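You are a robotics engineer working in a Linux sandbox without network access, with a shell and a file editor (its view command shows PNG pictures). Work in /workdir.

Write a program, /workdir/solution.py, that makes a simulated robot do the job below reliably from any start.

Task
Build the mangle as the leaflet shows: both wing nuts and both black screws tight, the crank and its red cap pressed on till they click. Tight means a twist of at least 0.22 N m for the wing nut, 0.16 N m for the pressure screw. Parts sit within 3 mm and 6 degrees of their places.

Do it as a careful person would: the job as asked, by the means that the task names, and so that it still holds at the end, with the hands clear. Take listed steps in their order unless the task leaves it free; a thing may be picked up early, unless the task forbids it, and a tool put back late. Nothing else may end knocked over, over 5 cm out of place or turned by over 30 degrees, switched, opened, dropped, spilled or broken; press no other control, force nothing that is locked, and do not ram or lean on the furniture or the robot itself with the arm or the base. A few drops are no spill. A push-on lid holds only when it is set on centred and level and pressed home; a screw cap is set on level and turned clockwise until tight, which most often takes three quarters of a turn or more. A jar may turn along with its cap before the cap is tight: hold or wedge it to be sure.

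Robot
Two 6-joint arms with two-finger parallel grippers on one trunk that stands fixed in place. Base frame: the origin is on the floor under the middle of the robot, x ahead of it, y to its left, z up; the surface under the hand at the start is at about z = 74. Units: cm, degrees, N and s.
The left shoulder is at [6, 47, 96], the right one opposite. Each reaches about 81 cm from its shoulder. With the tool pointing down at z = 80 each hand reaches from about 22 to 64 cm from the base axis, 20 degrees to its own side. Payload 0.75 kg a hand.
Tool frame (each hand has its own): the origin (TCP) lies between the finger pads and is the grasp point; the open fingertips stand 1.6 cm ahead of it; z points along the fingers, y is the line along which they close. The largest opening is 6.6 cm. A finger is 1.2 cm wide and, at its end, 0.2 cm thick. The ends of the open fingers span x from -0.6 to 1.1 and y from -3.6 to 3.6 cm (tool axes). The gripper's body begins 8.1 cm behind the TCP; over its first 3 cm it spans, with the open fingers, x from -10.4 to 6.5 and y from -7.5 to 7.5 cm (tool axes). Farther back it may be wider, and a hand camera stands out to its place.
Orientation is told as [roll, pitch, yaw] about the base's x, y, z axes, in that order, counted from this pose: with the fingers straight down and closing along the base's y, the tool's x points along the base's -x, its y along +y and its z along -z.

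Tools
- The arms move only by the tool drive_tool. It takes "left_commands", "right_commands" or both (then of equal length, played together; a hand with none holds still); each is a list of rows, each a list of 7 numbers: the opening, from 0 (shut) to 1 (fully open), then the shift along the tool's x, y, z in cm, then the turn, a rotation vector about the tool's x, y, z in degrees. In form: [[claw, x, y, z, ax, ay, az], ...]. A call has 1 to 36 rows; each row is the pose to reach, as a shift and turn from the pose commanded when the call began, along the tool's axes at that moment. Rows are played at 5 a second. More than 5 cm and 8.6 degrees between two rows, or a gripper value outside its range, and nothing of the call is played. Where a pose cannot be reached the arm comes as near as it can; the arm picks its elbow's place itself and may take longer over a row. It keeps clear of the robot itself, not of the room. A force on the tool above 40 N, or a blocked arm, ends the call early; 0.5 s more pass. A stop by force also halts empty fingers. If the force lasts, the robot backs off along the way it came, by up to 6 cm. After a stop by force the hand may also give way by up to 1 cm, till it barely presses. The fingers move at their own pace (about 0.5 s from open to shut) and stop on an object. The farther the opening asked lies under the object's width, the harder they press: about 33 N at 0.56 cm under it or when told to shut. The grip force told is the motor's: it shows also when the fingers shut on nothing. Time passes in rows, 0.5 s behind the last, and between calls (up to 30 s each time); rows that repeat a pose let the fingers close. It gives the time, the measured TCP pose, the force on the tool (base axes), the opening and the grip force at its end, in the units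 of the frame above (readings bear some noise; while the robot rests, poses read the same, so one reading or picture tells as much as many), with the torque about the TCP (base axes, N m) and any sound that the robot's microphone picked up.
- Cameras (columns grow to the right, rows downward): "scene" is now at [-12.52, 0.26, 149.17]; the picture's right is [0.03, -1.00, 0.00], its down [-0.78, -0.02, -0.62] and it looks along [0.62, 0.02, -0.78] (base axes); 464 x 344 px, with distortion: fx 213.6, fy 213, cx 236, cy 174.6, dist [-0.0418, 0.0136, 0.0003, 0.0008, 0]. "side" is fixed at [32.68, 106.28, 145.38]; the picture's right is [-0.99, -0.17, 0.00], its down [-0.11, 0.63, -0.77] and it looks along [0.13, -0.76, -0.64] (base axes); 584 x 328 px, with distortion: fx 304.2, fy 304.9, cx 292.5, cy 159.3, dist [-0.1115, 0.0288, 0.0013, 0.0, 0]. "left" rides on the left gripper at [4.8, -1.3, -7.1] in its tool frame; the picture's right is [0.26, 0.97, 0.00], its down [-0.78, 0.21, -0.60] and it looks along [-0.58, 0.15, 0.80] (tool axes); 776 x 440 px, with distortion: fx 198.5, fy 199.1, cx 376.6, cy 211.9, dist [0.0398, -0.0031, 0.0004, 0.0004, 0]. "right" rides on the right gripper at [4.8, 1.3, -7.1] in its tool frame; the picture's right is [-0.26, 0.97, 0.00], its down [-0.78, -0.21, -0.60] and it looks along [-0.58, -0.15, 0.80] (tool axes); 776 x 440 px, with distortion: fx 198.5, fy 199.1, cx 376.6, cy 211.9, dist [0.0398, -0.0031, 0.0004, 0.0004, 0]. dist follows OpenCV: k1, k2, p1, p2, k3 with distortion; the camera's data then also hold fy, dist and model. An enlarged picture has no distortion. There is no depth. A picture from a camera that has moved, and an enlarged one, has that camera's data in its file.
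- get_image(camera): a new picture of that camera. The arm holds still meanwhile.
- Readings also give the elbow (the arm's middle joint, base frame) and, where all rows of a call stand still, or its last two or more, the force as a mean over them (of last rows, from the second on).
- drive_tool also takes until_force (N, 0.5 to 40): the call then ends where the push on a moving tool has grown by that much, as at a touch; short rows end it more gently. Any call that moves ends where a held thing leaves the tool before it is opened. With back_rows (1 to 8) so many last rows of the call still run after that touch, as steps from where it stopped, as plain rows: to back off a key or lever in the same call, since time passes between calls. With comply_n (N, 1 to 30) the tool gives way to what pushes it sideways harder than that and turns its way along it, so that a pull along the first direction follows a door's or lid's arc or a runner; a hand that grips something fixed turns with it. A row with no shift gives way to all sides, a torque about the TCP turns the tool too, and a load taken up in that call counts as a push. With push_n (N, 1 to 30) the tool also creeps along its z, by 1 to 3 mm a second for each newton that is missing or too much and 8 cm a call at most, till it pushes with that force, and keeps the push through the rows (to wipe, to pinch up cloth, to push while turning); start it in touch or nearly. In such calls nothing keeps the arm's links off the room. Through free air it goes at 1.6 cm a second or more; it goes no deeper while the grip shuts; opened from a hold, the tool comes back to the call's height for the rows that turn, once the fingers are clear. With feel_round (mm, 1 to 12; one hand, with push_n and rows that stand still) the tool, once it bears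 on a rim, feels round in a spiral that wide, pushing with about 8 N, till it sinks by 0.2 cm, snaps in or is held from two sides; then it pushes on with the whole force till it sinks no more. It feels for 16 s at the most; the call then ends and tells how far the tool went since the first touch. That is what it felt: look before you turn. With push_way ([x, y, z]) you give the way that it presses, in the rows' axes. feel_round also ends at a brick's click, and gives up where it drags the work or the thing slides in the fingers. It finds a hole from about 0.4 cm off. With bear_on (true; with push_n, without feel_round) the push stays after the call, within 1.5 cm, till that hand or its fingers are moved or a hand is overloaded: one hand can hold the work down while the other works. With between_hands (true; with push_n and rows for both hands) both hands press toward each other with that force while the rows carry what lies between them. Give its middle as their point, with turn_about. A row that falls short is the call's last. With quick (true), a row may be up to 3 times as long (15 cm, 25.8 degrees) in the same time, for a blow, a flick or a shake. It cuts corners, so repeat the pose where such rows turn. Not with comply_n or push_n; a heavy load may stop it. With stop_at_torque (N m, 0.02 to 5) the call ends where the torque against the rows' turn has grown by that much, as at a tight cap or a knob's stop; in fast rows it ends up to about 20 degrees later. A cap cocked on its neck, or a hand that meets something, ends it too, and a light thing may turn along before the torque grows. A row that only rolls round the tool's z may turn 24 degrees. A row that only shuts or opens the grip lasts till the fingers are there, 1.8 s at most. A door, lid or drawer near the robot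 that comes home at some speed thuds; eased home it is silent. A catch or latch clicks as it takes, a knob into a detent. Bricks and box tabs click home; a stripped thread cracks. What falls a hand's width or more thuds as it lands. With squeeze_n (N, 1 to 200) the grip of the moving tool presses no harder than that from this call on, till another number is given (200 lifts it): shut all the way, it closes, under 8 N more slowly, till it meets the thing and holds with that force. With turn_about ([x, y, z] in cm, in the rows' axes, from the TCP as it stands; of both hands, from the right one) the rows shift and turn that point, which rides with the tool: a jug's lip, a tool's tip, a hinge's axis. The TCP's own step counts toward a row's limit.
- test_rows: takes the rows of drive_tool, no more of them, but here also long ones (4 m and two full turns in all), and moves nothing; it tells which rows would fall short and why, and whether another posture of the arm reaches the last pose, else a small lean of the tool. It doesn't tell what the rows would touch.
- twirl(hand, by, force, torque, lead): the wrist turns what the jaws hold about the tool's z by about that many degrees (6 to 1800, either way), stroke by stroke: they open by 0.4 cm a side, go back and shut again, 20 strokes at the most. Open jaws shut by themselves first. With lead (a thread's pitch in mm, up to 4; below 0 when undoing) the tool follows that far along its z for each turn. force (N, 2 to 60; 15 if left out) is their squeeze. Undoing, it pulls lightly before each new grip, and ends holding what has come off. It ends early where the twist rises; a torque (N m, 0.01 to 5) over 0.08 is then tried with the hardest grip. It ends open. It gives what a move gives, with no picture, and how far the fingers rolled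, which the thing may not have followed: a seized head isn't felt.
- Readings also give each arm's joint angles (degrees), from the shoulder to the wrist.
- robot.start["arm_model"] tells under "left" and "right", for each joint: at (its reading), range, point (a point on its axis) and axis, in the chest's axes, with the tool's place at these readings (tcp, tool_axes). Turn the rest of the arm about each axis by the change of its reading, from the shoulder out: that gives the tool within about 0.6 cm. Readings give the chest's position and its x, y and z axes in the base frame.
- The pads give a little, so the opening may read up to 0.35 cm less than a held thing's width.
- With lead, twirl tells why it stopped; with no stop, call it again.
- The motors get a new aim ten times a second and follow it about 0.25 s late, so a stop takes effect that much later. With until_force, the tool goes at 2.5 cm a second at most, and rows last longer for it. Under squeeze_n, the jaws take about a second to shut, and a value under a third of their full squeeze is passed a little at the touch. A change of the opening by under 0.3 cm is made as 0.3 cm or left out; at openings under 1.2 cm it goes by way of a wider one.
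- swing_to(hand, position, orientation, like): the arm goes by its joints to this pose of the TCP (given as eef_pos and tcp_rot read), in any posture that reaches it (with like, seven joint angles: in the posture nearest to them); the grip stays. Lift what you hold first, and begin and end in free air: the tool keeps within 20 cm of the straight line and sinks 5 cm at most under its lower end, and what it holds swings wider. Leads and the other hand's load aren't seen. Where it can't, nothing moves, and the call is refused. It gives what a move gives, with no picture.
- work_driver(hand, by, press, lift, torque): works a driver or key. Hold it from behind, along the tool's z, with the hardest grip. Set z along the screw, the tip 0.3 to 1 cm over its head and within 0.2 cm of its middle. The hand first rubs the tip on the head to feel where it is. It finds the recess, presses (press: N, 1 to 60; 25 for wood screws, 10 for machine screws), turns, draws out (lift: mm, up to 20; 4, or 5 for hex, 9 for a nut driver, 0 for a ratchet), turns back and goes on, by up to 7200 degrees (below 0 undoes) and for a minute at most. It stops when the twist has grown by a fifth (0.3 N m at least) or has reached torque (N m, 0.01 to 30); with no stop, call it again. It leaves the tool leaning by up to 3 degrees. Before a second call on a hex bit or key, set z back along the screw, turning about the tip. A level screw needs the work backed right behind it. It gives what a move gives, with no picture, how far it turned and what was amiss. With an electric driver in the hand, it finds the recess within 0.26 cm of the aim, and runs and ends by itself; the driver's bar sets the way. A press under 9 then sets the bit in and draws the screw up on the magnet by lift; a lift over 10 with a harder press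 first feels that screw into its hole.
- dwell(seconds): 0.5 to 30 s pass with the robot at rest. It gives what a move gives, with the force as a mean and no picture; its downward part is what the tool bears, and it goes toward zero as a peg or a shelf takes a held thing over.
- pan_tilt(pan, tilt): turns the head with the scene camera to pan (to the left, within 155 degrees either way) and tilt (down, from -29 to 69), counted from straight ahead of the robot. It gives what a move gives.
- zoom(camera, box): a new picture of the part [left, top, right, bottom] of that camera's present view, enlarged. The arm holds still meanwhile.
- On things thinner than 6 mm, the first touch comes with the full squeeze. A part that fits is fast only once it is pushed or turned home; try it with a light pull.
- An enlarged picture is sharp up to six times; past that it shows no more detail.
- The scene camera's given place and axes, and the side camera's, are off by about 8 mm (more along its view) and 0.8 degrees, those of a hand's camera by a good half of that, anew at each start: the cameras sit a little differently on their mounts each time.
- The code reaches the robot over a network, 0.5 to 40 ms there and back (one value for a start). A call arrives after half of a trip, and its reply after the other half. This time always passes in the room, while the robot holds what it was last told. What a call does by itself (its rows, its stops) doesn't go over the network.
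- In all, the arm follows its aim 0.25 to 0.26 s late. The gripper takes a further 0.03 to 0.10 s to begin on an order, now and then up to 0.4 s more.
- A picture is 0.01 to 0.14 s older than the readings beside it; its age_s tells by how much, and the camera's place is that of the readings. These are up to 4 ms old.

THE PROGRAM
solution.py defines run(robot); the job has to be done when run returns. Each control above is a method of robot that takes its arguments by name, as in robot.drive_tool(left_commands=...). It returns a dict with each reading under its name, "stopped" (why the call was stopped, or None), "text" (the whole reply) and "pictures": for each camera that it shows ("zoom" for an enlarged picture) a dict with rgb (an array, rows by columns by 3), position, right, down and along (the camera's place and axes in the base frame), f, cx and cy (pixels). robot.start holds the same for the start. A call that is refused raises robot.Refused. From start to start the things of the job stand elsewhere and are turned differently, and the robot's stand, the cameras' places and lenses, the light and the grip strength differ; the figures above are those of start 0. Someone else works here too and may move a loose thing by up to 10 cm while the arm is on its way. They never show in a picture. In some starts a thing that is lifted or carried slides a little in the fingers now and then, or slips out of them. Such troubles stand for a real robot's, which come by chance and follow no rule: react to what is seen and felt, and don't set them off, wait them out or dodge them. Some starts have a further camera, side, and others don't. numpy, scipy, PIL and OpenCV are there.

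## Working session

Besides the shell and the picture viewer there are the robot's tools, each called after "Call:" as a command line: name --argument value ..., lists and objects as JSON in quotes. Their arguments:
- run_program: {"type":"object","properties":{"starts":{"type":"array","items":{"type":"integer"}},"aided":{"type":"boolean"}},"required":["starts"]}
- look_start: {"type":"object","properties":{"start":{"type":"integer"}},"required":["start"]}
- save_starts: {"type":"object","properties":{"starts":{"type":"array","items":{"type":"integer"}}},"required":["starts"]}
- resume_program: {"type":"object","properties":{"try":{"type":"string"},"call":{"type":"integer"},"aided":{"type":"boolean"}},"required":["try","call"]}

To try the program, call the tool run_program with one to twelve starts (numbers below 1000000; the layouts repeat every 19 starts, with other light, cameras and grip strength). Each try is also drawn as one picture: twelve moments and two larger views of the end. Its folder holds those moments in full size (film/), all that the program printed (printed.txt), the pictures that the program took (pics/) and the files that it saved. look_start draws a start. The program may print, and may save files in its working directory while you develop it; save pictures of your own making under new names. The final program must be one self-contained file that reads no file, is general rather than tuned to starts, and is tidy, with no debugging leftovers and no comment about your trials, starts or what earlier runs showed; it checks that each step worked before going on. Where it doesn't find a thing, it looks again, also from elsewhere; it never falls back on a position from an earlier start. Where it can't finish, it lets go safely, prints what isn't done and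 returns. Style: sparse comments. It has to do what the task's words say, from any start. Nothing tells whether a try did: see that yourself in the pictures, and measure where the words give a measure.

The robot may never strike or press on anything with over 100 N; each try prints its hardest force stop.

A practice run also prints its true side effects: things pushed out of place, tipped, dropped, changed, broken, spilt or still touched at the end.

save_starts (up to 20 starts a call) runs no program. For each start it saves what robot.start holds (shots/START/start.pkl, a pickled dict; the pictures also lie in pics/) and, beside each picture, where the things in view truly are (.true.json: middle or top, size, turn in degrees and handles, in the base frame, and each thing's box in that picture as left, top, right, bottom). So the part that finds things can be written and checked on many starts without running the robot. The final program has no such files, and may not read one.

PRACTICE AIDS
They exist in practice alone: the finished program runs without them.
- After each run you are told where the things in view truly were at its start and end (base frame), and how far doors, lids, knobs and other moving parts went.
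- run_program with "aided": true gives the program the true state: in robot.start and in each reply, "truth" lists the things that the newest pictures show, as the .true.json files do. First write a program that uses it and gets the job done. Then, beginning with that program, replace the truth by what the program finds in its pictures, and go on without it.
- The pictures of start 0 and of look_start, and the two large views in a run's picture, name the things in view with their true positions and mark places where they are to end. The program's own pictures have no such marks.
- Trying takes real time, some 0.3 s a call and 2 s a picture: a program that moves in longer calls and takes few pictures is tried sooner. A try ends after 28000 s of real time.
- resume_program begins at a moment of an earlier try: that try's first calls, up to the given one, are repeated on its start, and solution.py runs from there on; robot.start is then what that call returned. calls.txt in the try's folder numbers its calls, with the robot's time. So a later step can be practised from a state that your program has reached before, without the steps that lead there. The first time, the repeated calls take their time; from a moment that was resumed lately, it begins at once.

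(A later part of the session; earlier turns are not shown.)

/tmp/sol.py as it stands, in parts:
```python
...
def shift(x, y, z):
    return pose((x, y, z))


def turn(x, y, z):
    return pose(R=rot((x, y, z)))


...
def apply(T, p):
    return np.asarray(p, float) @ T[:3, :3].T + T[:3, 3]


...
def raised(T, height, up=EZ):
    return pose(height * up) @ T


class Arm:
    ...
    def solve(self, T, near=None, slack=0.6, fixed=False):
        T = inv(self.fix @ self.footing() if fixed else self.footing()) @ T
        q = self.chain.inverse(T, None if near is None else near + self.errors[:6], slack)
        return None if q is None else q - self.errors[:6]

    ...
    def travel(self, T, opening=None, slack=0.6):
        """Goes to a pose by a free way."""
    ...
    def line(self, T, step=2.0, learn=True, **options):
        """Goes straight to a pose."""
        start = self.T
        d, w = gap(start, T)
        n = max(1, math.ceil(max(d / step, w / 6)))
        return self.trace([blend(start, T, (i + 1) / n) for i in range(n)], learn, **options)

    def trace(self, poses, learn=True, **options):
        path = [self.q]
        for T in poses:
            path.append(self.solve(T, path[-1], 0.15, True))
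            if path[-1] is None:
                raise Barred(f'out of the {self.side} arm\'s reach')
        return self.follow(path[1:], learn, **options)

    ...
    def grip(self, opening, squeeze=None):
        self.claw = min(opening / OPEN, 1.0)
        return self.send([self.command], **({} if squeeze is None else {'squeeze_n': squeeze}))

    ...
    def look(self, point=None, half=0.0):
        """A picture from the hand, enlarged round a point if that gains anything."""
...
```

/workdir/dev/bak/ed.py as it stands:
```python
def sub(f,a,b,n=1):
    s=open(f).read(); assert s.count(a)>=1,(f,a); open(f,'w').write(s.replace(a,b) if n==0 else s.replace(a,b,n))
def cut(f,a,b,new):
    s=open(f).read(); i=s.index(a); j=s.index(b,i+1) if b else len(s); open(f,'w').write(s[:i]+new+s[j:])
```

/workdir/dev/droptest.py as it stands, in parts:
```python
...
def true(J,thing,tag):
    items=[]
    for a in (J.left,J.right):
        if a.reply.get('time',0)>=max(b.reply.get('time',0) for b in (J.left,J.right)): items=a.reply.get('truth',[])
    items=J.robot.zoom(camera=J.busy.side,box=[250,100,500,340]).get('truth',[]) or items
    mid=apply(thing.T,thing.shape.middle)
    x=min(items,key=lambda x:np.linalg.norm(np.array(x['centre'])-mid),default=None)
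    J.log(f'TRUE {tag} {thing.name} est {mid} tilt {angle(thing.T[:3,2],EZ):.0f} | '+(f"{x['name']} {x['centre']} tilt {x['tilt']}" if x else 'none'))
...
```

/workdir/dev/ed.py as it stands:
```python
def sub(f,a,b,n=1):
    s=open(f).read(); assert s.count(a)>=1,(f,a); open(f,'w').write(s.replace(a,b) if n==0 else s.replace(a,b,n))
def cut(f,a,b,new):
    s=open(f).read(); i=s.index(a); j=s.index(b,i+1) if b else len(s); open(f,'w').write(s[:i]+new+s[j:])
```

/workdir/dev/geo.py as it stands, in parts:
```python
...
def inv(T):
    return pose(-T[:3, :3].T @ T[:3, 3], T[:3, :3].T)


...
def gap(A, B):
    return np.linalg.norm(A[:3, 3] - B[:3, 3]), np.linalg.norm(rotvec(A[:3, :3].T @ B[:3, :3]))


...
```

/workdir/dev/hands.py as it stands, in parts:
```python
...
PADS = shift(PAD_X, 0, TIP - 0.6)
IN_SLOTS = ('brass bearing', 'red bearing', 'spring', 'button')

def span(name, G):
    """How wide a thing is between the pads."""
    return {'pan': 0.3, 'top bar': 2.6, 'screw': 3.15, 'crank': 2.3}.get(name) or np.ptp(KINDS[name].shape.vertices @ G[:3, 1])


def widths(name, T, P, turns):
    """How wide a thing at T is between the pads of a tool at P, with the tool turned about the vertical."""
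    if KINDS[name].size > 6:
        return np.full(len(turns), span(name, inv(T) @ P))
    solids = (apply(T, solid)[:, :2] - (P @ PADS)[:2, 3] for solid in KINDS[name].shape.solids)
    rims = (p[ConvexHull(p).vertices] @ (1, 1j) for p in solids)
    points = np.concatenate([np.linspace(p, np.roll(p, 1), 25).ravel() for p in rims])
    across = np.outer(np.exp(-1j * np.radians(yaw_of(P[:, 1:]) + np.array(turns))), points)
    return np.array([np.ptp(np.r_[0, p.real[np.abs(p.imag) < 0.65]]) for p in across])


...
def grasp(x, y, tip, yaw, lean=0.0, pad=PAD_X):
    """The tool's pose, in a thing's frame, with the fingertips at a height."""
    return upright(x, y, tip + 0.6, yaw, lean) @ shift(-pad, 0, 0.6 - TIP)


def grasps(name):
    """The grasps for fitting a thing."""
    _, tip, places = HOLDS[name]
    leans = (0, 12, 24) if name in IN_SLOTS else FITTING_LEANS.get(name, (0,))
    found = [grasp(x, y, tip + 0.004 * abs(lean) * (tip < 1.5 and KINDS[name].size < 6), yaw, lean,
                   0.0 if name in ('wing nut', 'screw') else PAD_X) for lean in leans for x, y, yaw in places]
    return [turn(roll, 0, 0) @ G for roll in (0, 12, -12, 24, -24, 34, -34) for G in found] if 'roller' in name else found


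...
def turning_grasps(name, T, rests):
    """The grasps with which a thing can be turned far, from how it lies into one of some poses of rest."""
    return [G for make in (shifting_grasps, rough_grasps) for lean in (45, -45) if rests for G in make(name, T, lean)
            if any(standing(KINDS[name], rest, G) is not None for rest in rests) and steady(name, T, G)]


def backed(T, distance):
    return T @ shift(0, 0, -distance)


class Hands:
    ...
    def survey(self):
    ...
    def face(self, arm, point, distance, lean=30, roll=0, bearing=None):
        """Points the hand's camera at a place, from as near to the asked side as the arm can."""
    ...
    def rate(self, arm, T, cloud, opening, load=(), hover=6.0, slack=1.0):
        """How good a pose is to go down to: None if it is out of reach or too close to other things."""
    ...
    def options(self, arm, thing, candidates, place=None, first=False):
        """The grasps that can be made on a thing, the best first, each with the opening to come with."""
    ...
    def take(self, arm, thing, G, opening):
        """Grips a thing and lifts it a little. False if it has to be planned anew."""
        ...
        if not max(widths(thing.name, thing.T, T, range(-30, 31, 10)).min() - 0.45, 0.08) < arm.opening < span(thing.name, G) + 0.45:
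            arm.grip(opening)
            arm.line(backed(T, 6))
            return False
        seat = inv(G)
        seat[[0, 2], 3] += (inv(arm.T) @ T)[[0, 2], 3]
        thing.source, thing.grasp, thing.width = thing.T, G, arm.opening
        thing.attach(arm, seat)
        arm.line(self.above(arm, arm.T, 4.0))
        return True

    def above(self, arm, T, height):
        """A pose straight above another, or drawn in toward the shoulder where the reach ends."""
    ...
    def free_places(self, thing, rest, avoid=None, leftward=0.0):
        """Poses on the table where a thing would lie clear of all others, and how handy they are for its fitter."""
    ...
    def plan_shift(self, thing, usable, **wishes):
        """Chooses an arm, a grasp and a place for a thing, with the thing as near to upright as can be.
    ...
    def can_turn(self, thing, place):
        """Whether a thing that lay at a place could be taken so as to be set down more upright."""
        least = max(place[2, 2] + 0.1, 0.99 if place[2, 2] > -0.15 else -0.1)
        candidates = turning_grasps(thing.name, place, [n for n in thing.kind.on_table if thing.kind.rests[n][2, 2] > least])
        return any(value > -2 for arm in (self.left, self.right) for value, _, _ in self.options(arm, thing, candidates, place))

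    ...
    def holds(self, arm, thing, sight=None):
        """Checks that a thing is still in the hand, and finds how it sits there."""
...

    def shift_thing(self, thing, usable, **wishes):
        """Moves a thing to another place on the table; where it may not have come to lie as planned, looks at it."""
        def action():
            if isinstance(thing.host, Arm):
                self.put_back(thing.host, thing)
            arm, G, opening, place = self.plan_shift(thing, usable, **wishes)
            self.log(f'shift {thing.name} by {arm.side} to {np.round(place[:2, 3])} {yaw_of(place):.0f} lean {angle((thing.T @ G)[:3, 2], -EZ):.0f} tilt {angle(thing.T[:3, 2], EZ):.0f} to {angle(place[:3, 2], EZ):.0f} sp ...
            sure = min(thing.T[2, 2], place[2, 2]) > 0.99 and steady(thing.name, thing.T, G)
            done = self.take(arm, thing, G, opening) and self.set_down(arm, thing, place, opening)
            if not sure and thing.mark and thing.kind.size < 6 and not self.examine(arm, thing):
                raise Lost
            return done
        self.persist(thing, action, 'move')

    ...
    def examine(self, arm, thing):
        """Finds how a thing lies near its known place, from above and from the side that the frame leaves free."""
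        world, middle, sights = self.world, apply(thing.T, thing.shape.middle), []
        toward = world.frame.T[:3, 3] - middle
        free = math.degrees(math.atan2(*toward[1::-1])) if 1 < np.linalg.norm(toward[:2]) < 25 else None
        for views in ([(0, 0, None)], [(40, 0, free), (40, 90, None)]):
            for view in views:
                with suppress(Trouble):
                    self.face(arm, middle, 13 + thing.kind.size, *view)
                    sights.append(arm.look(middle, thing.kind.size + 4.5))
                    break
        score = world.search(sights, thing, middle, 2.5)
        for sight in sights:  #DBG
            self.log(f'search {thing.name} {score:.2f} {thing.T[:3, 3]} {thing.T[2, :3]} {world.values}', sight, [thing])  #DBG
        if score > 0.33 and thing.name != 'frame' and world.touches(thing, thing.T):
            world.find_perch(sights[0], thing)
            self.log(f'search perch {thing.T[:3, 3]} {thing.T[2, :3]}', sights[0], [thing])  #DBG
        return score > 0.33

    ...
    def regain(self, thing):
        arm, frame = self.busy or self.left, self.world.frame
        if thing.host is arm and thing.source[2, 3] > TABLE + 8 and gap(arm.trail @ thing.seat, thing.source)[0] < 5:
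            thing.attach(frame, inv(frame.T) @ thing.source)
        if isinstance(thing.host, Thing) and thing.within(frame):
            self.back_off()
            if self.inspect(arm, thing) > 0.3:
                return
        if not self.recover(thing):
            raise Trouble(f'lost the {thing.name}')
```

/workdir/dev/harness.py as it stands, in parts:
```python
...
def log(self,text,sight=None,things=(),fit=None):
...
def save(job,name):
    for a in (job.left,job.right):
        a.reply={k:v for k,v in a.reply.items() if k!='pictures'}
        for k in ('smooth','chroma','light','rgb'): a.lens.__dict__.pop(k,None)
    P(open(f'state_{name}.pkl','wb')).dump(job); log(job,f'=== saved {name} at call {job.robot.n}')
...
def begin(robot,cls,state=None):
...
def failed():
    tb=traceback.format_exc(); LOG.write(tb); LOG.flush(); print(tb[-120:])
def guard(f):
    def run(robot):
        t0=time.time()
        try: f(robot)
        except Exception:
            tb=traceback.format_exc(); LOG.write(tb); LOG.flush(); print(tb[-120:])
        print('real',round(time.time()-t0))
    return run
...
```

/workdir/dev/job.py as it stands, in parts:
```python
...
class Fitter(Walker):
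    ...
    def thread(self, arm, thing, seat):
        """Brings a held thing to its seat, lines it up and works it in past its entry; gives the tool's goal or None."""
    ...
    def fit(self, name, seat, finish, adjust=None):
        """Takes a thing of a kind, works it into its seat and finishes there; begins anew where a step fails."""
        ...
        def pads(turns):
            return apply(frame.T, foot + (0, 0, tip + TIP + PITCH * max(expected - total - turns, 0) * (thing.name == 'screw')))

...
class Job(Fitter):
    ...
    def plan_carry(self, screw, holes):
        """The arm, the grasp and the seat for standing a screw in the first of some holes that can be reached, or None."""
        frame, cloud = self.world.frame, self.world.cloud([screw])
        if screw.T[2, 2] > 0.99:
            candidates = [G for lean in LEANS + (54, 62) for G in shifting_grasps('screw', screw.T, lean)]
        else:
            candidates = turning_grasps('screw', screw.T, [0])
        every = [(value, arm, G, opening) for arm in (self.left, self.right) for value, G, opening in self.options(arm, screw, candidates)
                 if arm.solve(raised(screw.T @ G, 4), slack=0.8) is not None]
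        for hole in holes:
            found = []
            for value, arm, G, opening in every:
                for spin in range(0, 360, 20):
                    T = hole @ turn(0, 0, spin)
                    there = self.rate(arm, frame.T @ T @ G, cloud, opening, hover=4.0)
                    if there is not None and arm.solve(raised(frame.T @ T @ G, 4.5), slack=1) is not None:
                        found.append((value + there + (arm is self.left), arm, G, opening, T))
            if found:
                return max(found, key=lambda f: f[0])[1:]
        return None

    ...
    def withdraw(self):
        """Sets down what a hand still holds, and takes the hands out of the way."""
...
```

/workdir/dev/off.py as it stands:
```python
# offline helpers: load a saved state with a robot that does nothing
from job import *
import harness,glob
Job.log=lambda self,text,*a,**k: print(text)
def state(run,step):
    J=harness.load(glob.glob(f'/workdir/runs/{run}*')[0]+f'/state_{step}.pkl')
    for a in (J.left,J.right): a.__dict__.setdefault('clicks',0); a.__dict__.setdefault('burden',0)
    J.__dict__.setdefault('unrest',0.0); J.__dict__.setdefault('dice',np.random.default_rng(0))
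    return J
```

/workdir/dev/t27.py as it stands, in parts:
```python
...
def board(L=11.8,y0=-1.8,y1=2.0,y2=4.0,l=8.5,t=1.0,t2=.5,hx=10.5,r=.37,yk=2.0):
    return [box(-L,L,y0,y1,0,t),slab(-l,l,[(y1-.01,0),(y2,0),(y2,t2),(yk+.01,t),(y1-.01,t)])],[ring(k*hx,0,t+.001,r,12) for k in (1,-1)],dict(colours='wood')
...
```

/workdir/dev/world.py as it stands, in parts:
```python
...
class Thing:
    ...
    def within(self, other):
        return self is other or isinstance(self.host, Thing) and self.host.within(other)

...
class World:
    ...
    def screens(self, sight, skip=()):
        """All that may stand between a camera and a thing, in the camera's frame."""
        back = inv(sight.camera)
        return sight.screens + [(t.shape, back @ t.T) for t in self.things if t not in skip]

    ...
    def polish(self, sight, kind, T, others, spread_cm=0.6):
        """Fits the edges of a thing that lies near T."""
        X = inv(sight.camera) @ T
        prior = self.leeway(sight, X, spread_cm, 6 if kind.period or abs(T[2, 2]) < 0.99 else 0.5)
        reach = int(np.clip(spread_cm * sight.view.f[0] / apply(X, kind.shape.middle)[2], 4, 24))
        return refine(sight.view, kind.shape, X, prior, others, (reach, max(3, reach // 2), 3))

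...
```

```bash
cd /workdir/dev; cat > e1.py <<'E'
from ed import *
f='hands.py'
sub(f,'''    if KINDS[name].size > 6:
        return np.full(len(turns), span(name, inv(T) @ P))
''','''    if name == 'pan':
        return np.full(len(turns), span(name, inv(T) @ P))
''')
sub(f,'''IN_SLOTS = (''','''OVERTURNED = shift(0, 0, 0.97) @ turn(0, 180, 0)
IN_SLOTS = (''')
sub(f,'''def backed(T, distance):''','''def swivel_arc(place, G):
    """The tool's poses as a board that is held by one end comes down from standing on the other, and swivels in the pads."""
    k, pivot = np.sign(G[0, 3]), shift(PAD_X, 0, TIP - 0.3)
    foot, way = shift(-k * 11.8, 0, 0), -k * np.sign(G[1, 1])
    return [place @ foot @ turn(0, -k * (80 - 77 * s), 0) @ inv(foot) @ G @ pivot @ turn(0, 90 * way * s, 0) @ inv(pivot)
            for s in np.linspace(0, 1, 13)]


def backed(T, distance):''')
sub(f,'''        arm.line(self.above(arm, arm.T, 4.0))
        return True

    def above''','''        if thing.name == 'screw' and thing.source[2, 3] > TABLE + 8:
            arm.trace(undoing(thing.T, arm.T), False)
        arm.line(self.above(arm, arm.T, 4.0))
        return True

    def above''')
sub(f,'''def swivel_arc(''','''def undoing(T, P):
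    """The poses of a tool at P that backs a screw at T out of the first turn of its thread."""
    return [T @ shift(0, 0, 0.003 * a) @ turn(0, 0, a) @ inv(T) @ P for a in range(8, 97, 8)]


def swivel_arc(''')
sub(f,'''    def shift_thing(self''','''    def plan_overturn(self, board, T):
        """The arm, the grasp and the place for laying a board that is at T on its other side, or None."""
        cloud, rest = self.world.cloud([board]), int(T[2, 2] > 0)
        side = OVERTURNED if rest else np.eye(4)
        ears = [OVERTURNED @ grasp(k * 10.5, 0.1, 0.33, 90 - 90 * j, -45 * j * k) for j in (1, -1) for k in (1, -1)]
        ways = [(arm, G) for arm in (self.left, self.right) for _, G, _ in self.options(arm, board, [side @ G for G in ears], T)]
        places, merits = self.free_places(board, rest) if ways else ([], [])
        for n, (arm, G) in product(np.argsort(merits)[:-400:-1], ways):
            arc = swivel_arc(places[n] @ side, side @ G)
            if all(self.rate(arm, P, cloud, 5.0, hover=3.0) is not None for P in arc[::-3]):
                return arm, G, places[n], arc
        return None

    def overturn(self, board, arm, G, place, arc):
        if not self.take(arm, board, G, 5.4):
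            return False
        arm.travel(self.above(arm, arc[0], 3.0))
        self.holds(arm, board)
        arm.line(arc[0], 0.7)
        arm.grip(0, 8)
        for P in [arc[:4], arc[4:8], arc[8:]]:  #DBG
            arm.trace(P, False)  #DBG
            self.log(f'arc {(arm.T - P[-1])[:3, 3]} f {arm.force} o {arm.opening}', arm.look(), [board])  #DBG
        arm.grip(5.0)
        board.lay(place)
        arm.line(backed(arm.T, 3.0))
        return True

    def side_up(self, arm, board):
        """The two sides of a board look alike, but for the bevel that shows at the corners of its tongue."""
        T, scores = board.T, np.zeros(2)
        for k in (1, -1):
            corner = apply(T, (k * 8.5, 3.0, 0.5))
            for bearing in (math.degrees(math.atan2(*(T[:2, :2] @ (-k, -0.6))[::-1])), None):
                with suppress(Trouble):
                    self.face(arm, corner, 12, 35, bearing=bearing)
                    sight = arm.look(corner, 3.5)
                    others = self.world.screens(sight, [board])
                    fits = [self.world.polish(sight, board.kind, P, others, 0.4) for P in (T, T @ OVERTURNED)]
                    scores += [fit.score for fit in fits]
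                    self.log(f'side {T[2, 2]:.0f} {bearing} {[(round(f.score, 2), f.count) for f in fits]}', sight, [board], fits[0])  #DBG
                    break
        if scores[1] > scores[0]:
            board.lay(T @ OVERTURNED)

    def shift_thing(self''')
sub(f,'''        if score > 0.33 and thing.name != 'frame' and world.touches''','''        if score > 0.33 and thing.name == 'board':
            self.side_up(arm, thing)
        if score > 0.33 and thing.name != 'frame' and world.touches''')
sub(f,'''gap(arm.trail @ thing.seat, thing.source)[0] < 5:''','''gap(arm.trail @ thing.seat, thing.source)[0] < 12:''')
f='job.py'
sub(f,'''                 if arm.solve(raised(screw.T @ G, 4), slack=0.8) is not None]''','''                 if arm.solve(raised(screw.T @ G, 4), slack=0.8) is not None
                 and (not screw.within(frame) or arm.solve(undoing(screw.T, screw.T @ G)[-1], arm.solve(screw.T @ G), 3) is not None)]''')
sub('harness.py',"print('real',round(time.time()-t0))","import resource; u=resource.getrusage(resource.RUSAGE_SELF); print('real',round(time.time()-t0),'cpu',round(u.ru_utime),'MB',u.ru_maxrss//1000)")
E
python e1.py; cat > t55.py <<'E'
from off import *
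np.set_printoptions(precision=2,suppress=True,linewidth=200)
for run in ('072_start21','072_start20','072_start24'):
  J=state(run,'put_screws' if run[-1]!='4' else 'put_nuts')
  for b in J.world.all('board'):
    for T in (b.T,b.T@OVERTURNED):
        t0=time.time(); p=J.plan_overturn(b,T)
        print(run,T[:3,3],T[2,2],time.time()-t0,p and (p[0].side,p[2][:3,3],p[2][2,2],(T@p[1])[:3,2],[ (P[:3,3],P[:3,2]) for P in p[3][::6]]))
E
python t55.py
```

```text
072_start21 [49.87 56.25 74.  ] 1.0000000000000018 0.00208282470703125 None
072_start21 [49.87 56.25 74.97] -1.0000000000000018 0.0015876293182373047 None
072_start21 [53.26 66.85 74.  ] 1.0000000000000016 0.2434396743774414 ('left', array([53.5 , 69.  , 74.97]), np.float64(-0.9999999214884804), array([ 0.69, -0.14, -0.71]), [(array([60.83, 68.9 , 96.79]), array([ 0.82, -0.  , -0.57])), (array([48.16, 68.9 , 89.91]), array([ 0.75,  0.  , -0.66])), (array([42.61, 68.9 , 76.58]), array([ 0.67,  0.  , -0.74]))])
072_start21 [53.26 66.85 74.97] -1.0000000000000016 0.22353911399841309 ('left', array([53.5, 69. , 74. ]), np.float64(1.0), array([ 0.69, -0.14, -0.71]), [(array([60.82, 68.9 , 96.79]), array([ 0.82, -0.  , -0.57])), (array([48.15, 68.9 , 89.91]), array([ 0.75,  0.  , -0.66])), (array([42.61, 68.9 , 76.57]), array([ 0.67,  0.  , -0.74]))])
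072_start20 [50.56 56.38 74.  ] 1.0000000000000018 0.0018689632415771484 None
072_start20 [50.56 56.38 74.97] -1.0000000000000018 0.001585245132446289 None
072_start20 [45.57 68.22 74.  ] 1.000000000000002 0.29627108573913574 ('left', array([49.  , 69.  , 74.97]), np.float64(-0.9999999214884804), array([ 0.67, -0.24, -0.71]), [(array([55.98, 68.9 , 96.29]), array([ 0.82, -0.  , -0.57])), (array([43.26, 68.9 , 89.46]), array([ 0.75, -0.  , -0.66])), (array([37.66, 68.9 , 76.18]), array([ 0.67, -0.  , -0.74]))])
072_start20 [45.57 68.22 74.97] -1.000000000000002 0.2833132743835449 ('left', array([49., 69., 74.]), np.float64(1.0), array([ 0.67, -0.24, -0.71]), [(array([55.98, 68.9 , 96.3 ]), array([ 0.82, -0.  , -0.57])), (array([43.25, 68.9 , 89.46]), array([ 0.75, -0.  , -0.66])), (array([37.66, 68.9 , 76.17]), array([ 0.67, -0.  , -0.74]))])
072_start24 [49.78 46.59 74.  ] 0.9999999999999996 0.0017116069793701172 None
072_start24 [49.78 46.59 74.97] -0.9999999999999996 0.0015132427215576172 None
072_start24 [51.53 56.62 74.  ] 0.9999999999999991 0.0014998912811279297 None
072_start24 [51.53 56.62 74.97] -0.9999999999999991 0.0014600753784179688 None
```

```bash
cd /workdir/dev; cat > e1.py <<'E'
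from ed import *
f='hands.py'
cut(f,'    def plan_overturn','    def side_up','''    def plan_overturn(self, board):
        """The arm, the grasp, the place and the way down to it for turning a board back on its underside, or None."""
        cloud = self.world.cloud([board])
        ways = [(arm, G) for arm in (self.left, self.right) for _, G, _ in self.options(arm, board, END_GRASPS)]
        places, merits = self.free_places(board, 0)
        for n, (arm, G) in product(np.argsort(-merits)[:400], ways):
            arc = swivel_arc(places[n], G)
            if all(self.rate(arm, P, cloud, 5.0, hover=3.0) is not None for P in arc[::-3]):
                return arm, G, places[n], arc
        return None

    def overturn(self, board, arm, G, place, arc):
        if self.take(arm, board, G, 5.4):
            arm.travel(self.above(arm, arc[0], 3.0))
            self.holds(arm, board)
            arm.line(arc[0], 0.7)
            arm.grip(0, 8)
            for P in [arc[:4], arc[4:8], arc[8:]]:  #DBG
                arm.trace(P, False)  #DBG
                self.log(f'arc {(arm.T - P[-1])[:3, 3]} f {arm.force} o {arm.opening}', arm.look(), [board])  #DBG
            arm.grip(5.0)
            board.lay(place)
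            arm.line(backed(arm.T, 3.0))
            if not self.examine(arm, board):
                raise Lost
        return board.T[2, 2] > 0

''')
sub(f,'''def grasps(name):''','''END_GRASPS = [OVERTURNED @ grasp(k * 10.5, 0.1, 0.33, 90 - 90 * j, -45 * j * k) for j in (1, -1) for k in (1, -1)]


def grasps(name):''')
sub(f,'''        candidates = turning_grasps(thing.name, place, [n for n in thing.kind.on_table if thing.kind.rests[n][2, 2] > least])
''','''        rests = [n for n in thing.kind.on_table if thing.kind.rests[n][2, 2] > least]
        candidates = END_GRASPS if thing.name == 'board' and rests else turning_grasps(thing.name, place, rests)
''')
sub(f,'''            arm, G, opening, place = self.plan_shift(thing, usable, **wishes)
''','''            plan = thing.name == 'board' and thing.T[2, 2] < -0.9 and self.plan_overturn(thing)
            if plan:
                self.log(f'overturn {plan[0].side} {plan[2][:3, 3]}')  #DBG
                return self.overturn(thing, *plan)
            arm, G, opening, place = self.plan_shift(thing, usable, **wishes)
''')
E
python e1.py; cat > fliptest.py <<'E'
from job import *
import harness
from droptest import true
def main(robot):
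    J=harness.begin(robot,Job); J.survey(); J.save('survey')
    for b in J.world.all('board'):
        try:
            b.lay(b.T@OVERTURNED)
            for n in range(6):
                if b.T[2,2]>0: break
                J.shift_thing(b,lambda p:p[2,2]>0.99); true(J,b,'shifted')
        except Exception:
            harness.failed(); J.withdraw()
E
cat > ../solution.py <<'E'
import sys; sys.path.insert(0,'/workdir/dev')
import harness,fliptest
@harness.guard
def run(robot): fliptest.main(robot)
E
```

```text
(no output)
```

Call:
run_program --starts '[1,2,4,5,6,8]' --aided true

```text
start 1: the program ran to its end; ended at 276 s after 180 calls; force stops 0; side effects: none; picture: runs/073_start1/film.png
truly, at the start (base frame, cm): mangle frame middle [51.3, 21.1, 83.8], turned -93.0 degrees; drip pan middle [65.6, -12.3, 75.0], turned -124.0 degrees; drive roller middle [45.9, 40.3, 76.8], turned -84.0 degrees; pressure roller middle [43.6, 47.7, 76.8], turned -84.0 degrees; top bar middle [34.0, 16.7, 75.3], turned -85.0 degrees; brass bearing middle [33.5, 1.3, 75.1], turned -85.0 degrees; sliding bearing middle [40.9, -0.4, 75.7], turned -86.0 degrees; coil spring middle [51.8, -9.8, 75.4], turned -121.0 degrees; spring button middle [35.8, -12.4, 74.7], turned -83.0 degrees; feed board middle [50.3, 57.5, 74.5], turned 0.0 degrees; brass bearing middle [29.9, -7.1, 75.1], turned -91.0 degrees; sliding bearing middle [40.0, -4.5, 75.7], turned -90.0 degrees; coil spring middle [36.3, -18.1, 75.4], turned -85.0 degrees; spring button middle [34.9, -5.6, 74.7], turned -84.0 degrees; feed board middle [45.7, 69.2, 74.5], turned -20.0 degrees; wing nut middle [47.4, 1.4, 75.0], turned -27.0 degrees
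truly, at the end (base frame, cm): mangle frame middle [51.3, 21.1, 83.8], turned -93.0 degrees; drip pan middle [65.6, -12.3, 75.0], turned -124.0 degrees; drive roller middle [47.8, 43.1, 76.8], turned -67.0 degrees; pressure roller middle [43.3, 51.7, 76.7], turned -96.0 degrees; top bar middle [34.0, 16.7, 75.3], turned -85.0 degrees; brass bearing middle [33.5, 1.3, 75.1], turned -85.0 degrees; sliding bearing middle [40.9, -0.4, 75.7], turned -86.0 degrees; coil spring middle [51.8, -9.8, 75.4], turned -121.0 degrees; spring button middle [35.8, -12.4, 74.7], turned -83.0 degrees; feed board middle [49.1, 79.5, 74.5], turned -15.0 degrees; brass bearing middle [29.9, -7.1, 75.1], turned -91.0 degrees; sliding bearing middle [40.0, -4.5, 75.7], turned -90.0 degrees; coil spring middle [36.3, -18.1, 75.4], turned -85.0 degrees; spring button middle [34.9, -5.6, 74.7], turned -84.0 degrees; feed board middle [45.0, 67.0, 74.5], turned -30.0 degrees; wing nut middle [47.4, 1.4, 75.0], turned -27.0 degrees
real 264 cpu 30 MB 339

start 2: the program ran to its end; ended at 288 s after 189 calls; force stops 0; side effects: none; picture: runs/073_start2/film.png
truly, at the start (base frame, cm): mangle frame middle [54.2, 19.7, 83.8], turned -95.0 degrees; drip pan middle [58.3, -17.4, 75.0], turned -108.0 degrees; drive roller middle [51.4, 39.5, 76.8], turned -87.0 degrees; pressure roller middle [49.5, 47.0, 76.8], turned -87.0 degrees; top bar middle [34.8, 21.9, 75.3], turned -94.0 degrees; brass bearing middle [33.0, 2.3, 75.1], turned -70.0 degrees; sliding bearing middle [40.5, 4.4, 75.7], turned -73.0 degrees; coil spring middle [46.2, -8.6, 75.4], turned -117.0 degrees; spring button middle [35.5, -10.3, 74.7], turned -107.0 degrees; feed board middle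 [50.1, 56.7, 74.5], turned 3.0 degrees; brass bearing middle [33.7, -4.3, 75.1], turned -116.0 degrees; sliding bearing middle [40.4, -3.9, 75.7], turned -87.0 degrees; coil spring middle [29.9, -16.8, 75.4], turned -74.0 degrees; spring button middle [30.9, -11.5, 74.7], turned -112.0 degrees; feed board middle [54.0, 67.3, 74.5], turned -12.0 degrees; wing nut middle [48.6, 2.3, 75.0], turned -22.0 degrees
truly, at the end (base frame, cm): mangle frame middle [54.2, 19.7, 83.8], turned -95.0 degrees; drip pan middle [58.3, -17.4, 75.0], turned -108.0 degrees; drive roller middle [51.4, 39.5, 76.8], turned -87.0 degrees; pressure roller middle [49.5, 47.0, 76.8], turned -87.0 degrees; top bar middle [34.8, 21.9, 75.3], turned -94.0 degrees; brass bearing middle [33.0, 2.3, 75.1], turned -70.0 degrees; sliding bearing middle [40.5, 4.4, 75.7], turned -73.0 degrees; coil spring middle [46.2, -8.6, 75.4], turned -117.0 degrees; spring button middle [35.5, -10.3, 74.7], turned -107.0 degrees; feed board middle [34.6, 70.2, 74.5], turned 89.0 degrees; brass bearing middle [33.7, -4.3, 75.1], turned -116.0 degrees; sliding bearing middle [40.4, -3.9, 75.7], turned -87.0 degrees; coil spring middle [29.9, -16.8, 75.4], turned -74.0 degrees; spring button middle [30.9, -11.5, 74.7], turned -112.0 degrees; feed board middle [54.7, 67.5, 74.5], turned -32.0 degrees; wing nut middle [48.6, 2.3, 75.0], turned -22.0 degrees
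real 285 cpu 32 MB 338

start 4: the program ran to its end; ended at 255 s after 176 calls; force stops 0; side effects: none; picture: runs/073_start4/film.png
truly, at the start (base frame, cm): mangle frame middle [54.4, 21.8, 83.8], turned -94.0 degrees; drip pan middle [64.5, -14.8, 75.0], turned -90.0 degrees; drive roller middle [53.2, 40.0, 76.8], turned -95.0 degrees; pressure roller middle [52.3, 47.7, 76.8], turned -95.0 degrees; top bar middle [36.6, 20.3, 75.3], turned -84.0 degrees; brass bearing middle [32.1, 2.5, 75.1], turned -102.0 degrees; sliding bearing middle [37.9, 3.7, 75.7], turned -82.0 degrees; coil spring middle [44.6, -7.9, 75.4], turned -87.0 degrees; spring button middle [34.3, -8.2, 74.7], turned -63.0 degrees; feed board middle [47.1, 56.3, 74.5], turned -3.0 degrees; brass bearing middle [32.7, -2.7, 75.1], turned -77.0 degrees; sliding bearing middle [39.5, -1.2, 75.7], turned -90.0 degrees; coil spring middle [40.1, -13.5, 75.4], turned -98.0 degrees; spring button middle [35.7, -12.8, 74.7], turned -68.0 degrees; feed board middle [47.9, 67.3, 74.5], turned 11.0 degrees; wing nut middle [48.8, 0.0, 75.0], turned -18.0 degrees
truly, at the end (base frame, cm): mangle frame middle [54.4, 21.8, 83.8], turned -94.0 degrees; drip pan middle [64.5, -14.8, 75.0], turned -90.0 degrees; drive roller middle [53.4, 40.3, 76.8], turned -92.0 degrees; pressure roller middle [52.3, 47.8, 76.8], turned -92.0 degrees; top bar middle [36.6, 20.3, 75.3], turned -84.0 degrees; brass bearing middle [32.1, 2.5, 75.1], turned -102.0 degrees; sliding bearing middle [37.9, 3.7, 75.7], turned -82.0 degrees; coil spring middle [44.6, -7.9, 75.4], turned -87.0 degrees; spring button middle [34.3, -8.2, 74.7], turned -63.0 degrees; feed board middle [57.6,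 57.2, 74.5], turned -1.0 degrees; brass bearing middle [32.7, -2.7, 75.1], turned -77.0 degrees; sliding bearing middle [39.5, -1.2, 75.7], turned -90.0 degrees; coil spring middle [40.1, -13.5, 75.4], turned -98.0 degrees; spring button middle [35.7, -12.8, 74.7], turned -68.0 degrees; feed board middle [50.3, 70.1, 74.5], turned -1.0 degrees; wing nut middle [48.8, 0.0, 75.0], turned -18.0 degrees
real 253 cpu 30 MB 338

start 5: the program ran to its end; ended at 286 s after 185 calls; force stops 0; side effects: none; picture: runs/073_start5/film.png
truly, at the start (base frame, cm): mangle frame middle [57.1, 7.9, 83.8], turned -93.0 degrees; drip pan middle [60.8, -27.1, 75.0], turned -94.0 degrees; drive roller middle [51.7, 30.2, 76.8], turned -95.0 degrees; pressure roller middle [50.9, 37.9, 76.8], turned -95.0 degrees; top bar middle [33.2, 10.6, 75.3], turned -91.0 degrees; brass bearing middle [31.3, -7.6, 75.1], turned -102.0 degrees; sliding bearing middle [37.2, -8.2, 75.7], turned -83.0 degrees; coil spring middle [34.5, -21.0, 75.4], turned -115.0 degrees; spring button middle [30.3, -19.0, 74.7], turned -101.0 degrees; feed board middle [50.4, 47.1, 74.5], turned -2.0 degrees; brass bearing middle [43.3, -2.5, 75.1], turned -108.0 degrees; sliding bearing middle [32.5, -14.6, 75.7], turned -97.0 degrees; coil spring middle [37.9, -14.0, 75.4], turned -109.0 degrees; spring button middle [32.8, -30.1, 74.7], turned -71.0 degrees; feed board middle [52.2, 57.1, 74.5], turned 1.0 degrees; wing nut middle [37.2, -4.0, 75.0], turned 14.0 degrees
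truly, at the end (base frame, cm): mangle frame middle [57.1, 7.9, 83.8], turned -93.0 degrees; drip pan middle [60.8, -27.1, 75.0], turned -94.0 degrees; drive roller middle [51.7, 30.2, 76.8], turned -95.0 degrees; pressure roller middle [50.9, 37.9, 76.8], turned -95.0 degrees; top bar middle [33.2, 10.6, 75.3], turned -91.0 degrees; brass bearing middle [31.3, -7.6, 75.1], turned -102.0 degrees; sliding bearing middle [37.2, -8.2, 75.7], turned -83.0 degrees; coil spring middle [34.5, -21.0, 75.4], turned -115.0 degrees; spring button middle [30.3, -19.0, 74.7], turned -101.0 degrees; feed board middle [47.4, 53.0, 74.5], turned -30.0 degrees; brass bearing middle [43.3, -2.5, 75.1], turned -108.0 degrees; sliding bearing middle [32.5, -14.6, 75.7], turned -97.0 degrees; coil spring middle [37.9, -14.0, 75.4], turned -109.0 degrees; spring button middle [32.8, -30.1, 74.7], turned -71.0 degrees; feed board middle [55.2, 60.0, 74.5], turned -31.0 degrees; wing nut middle [37.2, -4.0, 75.0], turned 14.0 degrees
real 280 cpu 31 MB 338

start 6: the program ran to its end; ended at 374 s after 226 calls; force stops 0; side effects: none; picture: runs/073_start6/film.png
truly, at the start (base frame, cm): mangle frame middle [56.8, 19.6, 83.8], turned -103.0 degrees; drip pan middle [64.0, -14.5, 75.0], turned -102.0 degrees; drive roller middle [53.5, 40.0, 76.8], turned -83.0 degrees; pressure roller middle [51.1, 47.3, 76.8], turned -83.0 degrees; top bar middle [37.1, 19.4, 75.3], turned -100.0 degrees; brass bearing middle [30.1, -0.6, 75.1], turned -89.0 degrees; sliding bearing middle [51.9, -4.5, 75.7], turned -87.0 degrees; coil spring middle [40.2, -6.5, 75.4], turned -69.0 degrees; spring button middle [36.2, -10.8, 74.7], turned -91.0 degrees; feed board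 middle [50.0, 56.1, 74.5], turned 0.0 degrees; brass bearing middle [33.3, -6.3, 75.1], turned -83.0 degrees; sliding bearing middle [39.3, 0.8, 75.7], turned -95.0 degrees; coil spring middle [37.3, -20.3, 75.4], turned -91.0 degrees; spring button middle [35.9, -16.1, 74.7], turned -124.0 degrees; feed board middle [57.9, 64.6, 74.5], turned 5.0 degrees; wing nut middle [46.8, 2.4, 75.0], turned 7.0 degrees
truly, at the end (base frame, cm): mangle frame middle [56.8, 19.6, 83.8], turned -103.0 degrees; drip pan middle [64.0, -14.5, 75.0], turned -102.0 degrees; drive roller middle [53.5, 40.0, 76.8], turned -83.0 degrees; pressure roller middle [51.2, 47.1, 76.8], turned -84.0 degrees; top bar middle [37.1, 19.4, 75.3], turned -100.0 degrees; brass bearing middle [30.1, -0.6, 75.1], turned -89.0 degrees; sliding bearing middle [51.9, -4.5, 75.7], turned -87.0 degrees; coil spring middle [40.2, -6.5, 75.4], turned -69.0 degrees; spring button middle [36.2, -10.8, 74.7], turned -91.0 degrees; feed board middle [38.4, 68.7, 74.5], turned 90.0 degrees; brass bearing middle [33.3, -6.3, 75.1], turned -83.0 degrees; sliding bearing middle [39.3, 0.8, 75.7], turned -95.0 degrees; coil spring middle [37.3, -20.3, 75.4], turned -91.0 degrees; spring button middle [35.9, -16.1, 74.7], turned -124.0 degrees; feed board middle [53.7, 67.9, 74.5], turned 46.0 degrees; wing nut middle [46.8, 2.4, 75.0], turned 7.0 degrees
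real 334 cpu 36 MB 338

start 8: the program ran to its end; ended at 284 s after 198 calls; force stops 1, the hardest at 45 N; side effects: none; picture: runs/073_start8/film.png
truly, at the start (base frame, cm): mangle frame middle [52.4, 24.7, 83.8], turned -101.0 degrees; drip pan middle [60.3, -7.2, 75.0], turned -116.0 degrees; drive roller middle [41.1, 44.8, 76.8], turned -91.0 degrees; pressure roller middle [39.8, 52.4, 76.8], turned -91.0 degrees; top bar middle [31.0, 25.1, 75.3], turned -100.0 degrees; brass bearing middle [28.9, 5.9, 75.1], turned -105.0 degrees; sliding bearing middle [35.7, 5.0, 75.7], turned -93.0 degrees; coil spring middle [36.5, -3.7, 75.4], turned -93.0 degrees; spring button middle [30.2, -6.5, 74.7], turned -72.0 degrees; feed board middle [47.6, 61.3, 74.5], turned 3.0 degrees; brass bearing middle [29.1, -0.2, 75.1], turned -96.0 degrees; sliding bearing middle [36.3, 0.8, 75.7], turned -86.0 degrees; coil spring middle [45.7, -17.0, 75.4], turned -97.0 degrees; spring button middle [29.8, -13.3, 74.7], turned -75.0 degrees; feed board middle [45.4, 69.7, 74.5], turned 1.0 degrees; wing nut middle [43.0, 7.5, 75.0], turned 13.0 degrees
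truly, at the end (base frame, cm): mangle frame middle [52.4, 24.7, 83.8], turned -101.0 degrees; drip pan middle [60.3, -7.2, 75.0], turned -116.0 degrees; drive roller middle [41.1, 44.8, 76.8], turned -91.0 degrees; pressure roller middle [39.8, 52.4, 76.8], turned -91.0 degrees; top bar middle [31.0, 25.1, 75.3], turned -100.0 degrees; brass bearing middle [28.9, 5.9, 75.1], turned -105.0 degrees; sliding bearing middle [35.7, 5.0, 75.7], turned -93.0 degrees; coil spring middle [36.5, -3.7, 75.4], turned -93.0 degrees; spring button middle [30.2, -6.5, 74.7], turned -72.0 degrees; feed board middle [37.0, 83.7, 74.5], turned -30.0 degrees; brass bearing middle [29.1, -0.2, 75.1], turned -96.0 degrees; sliding bearing middle [36.3, 0.8, 75.7], turned -86.0 degrees; coil spring middle [45.7, -17.0, 75.4], turned -97.0 degrees; spring button middle [29.8, -13.3, 74.7], turned -75.0 degrees; feed board middle [46.8, 67.0, 74.5], turned -30.0 degrees; wing nut middle [43.0, 7.5, 75.0], turned 13.0 degrees
real 277 cpu 32 MB 340
```

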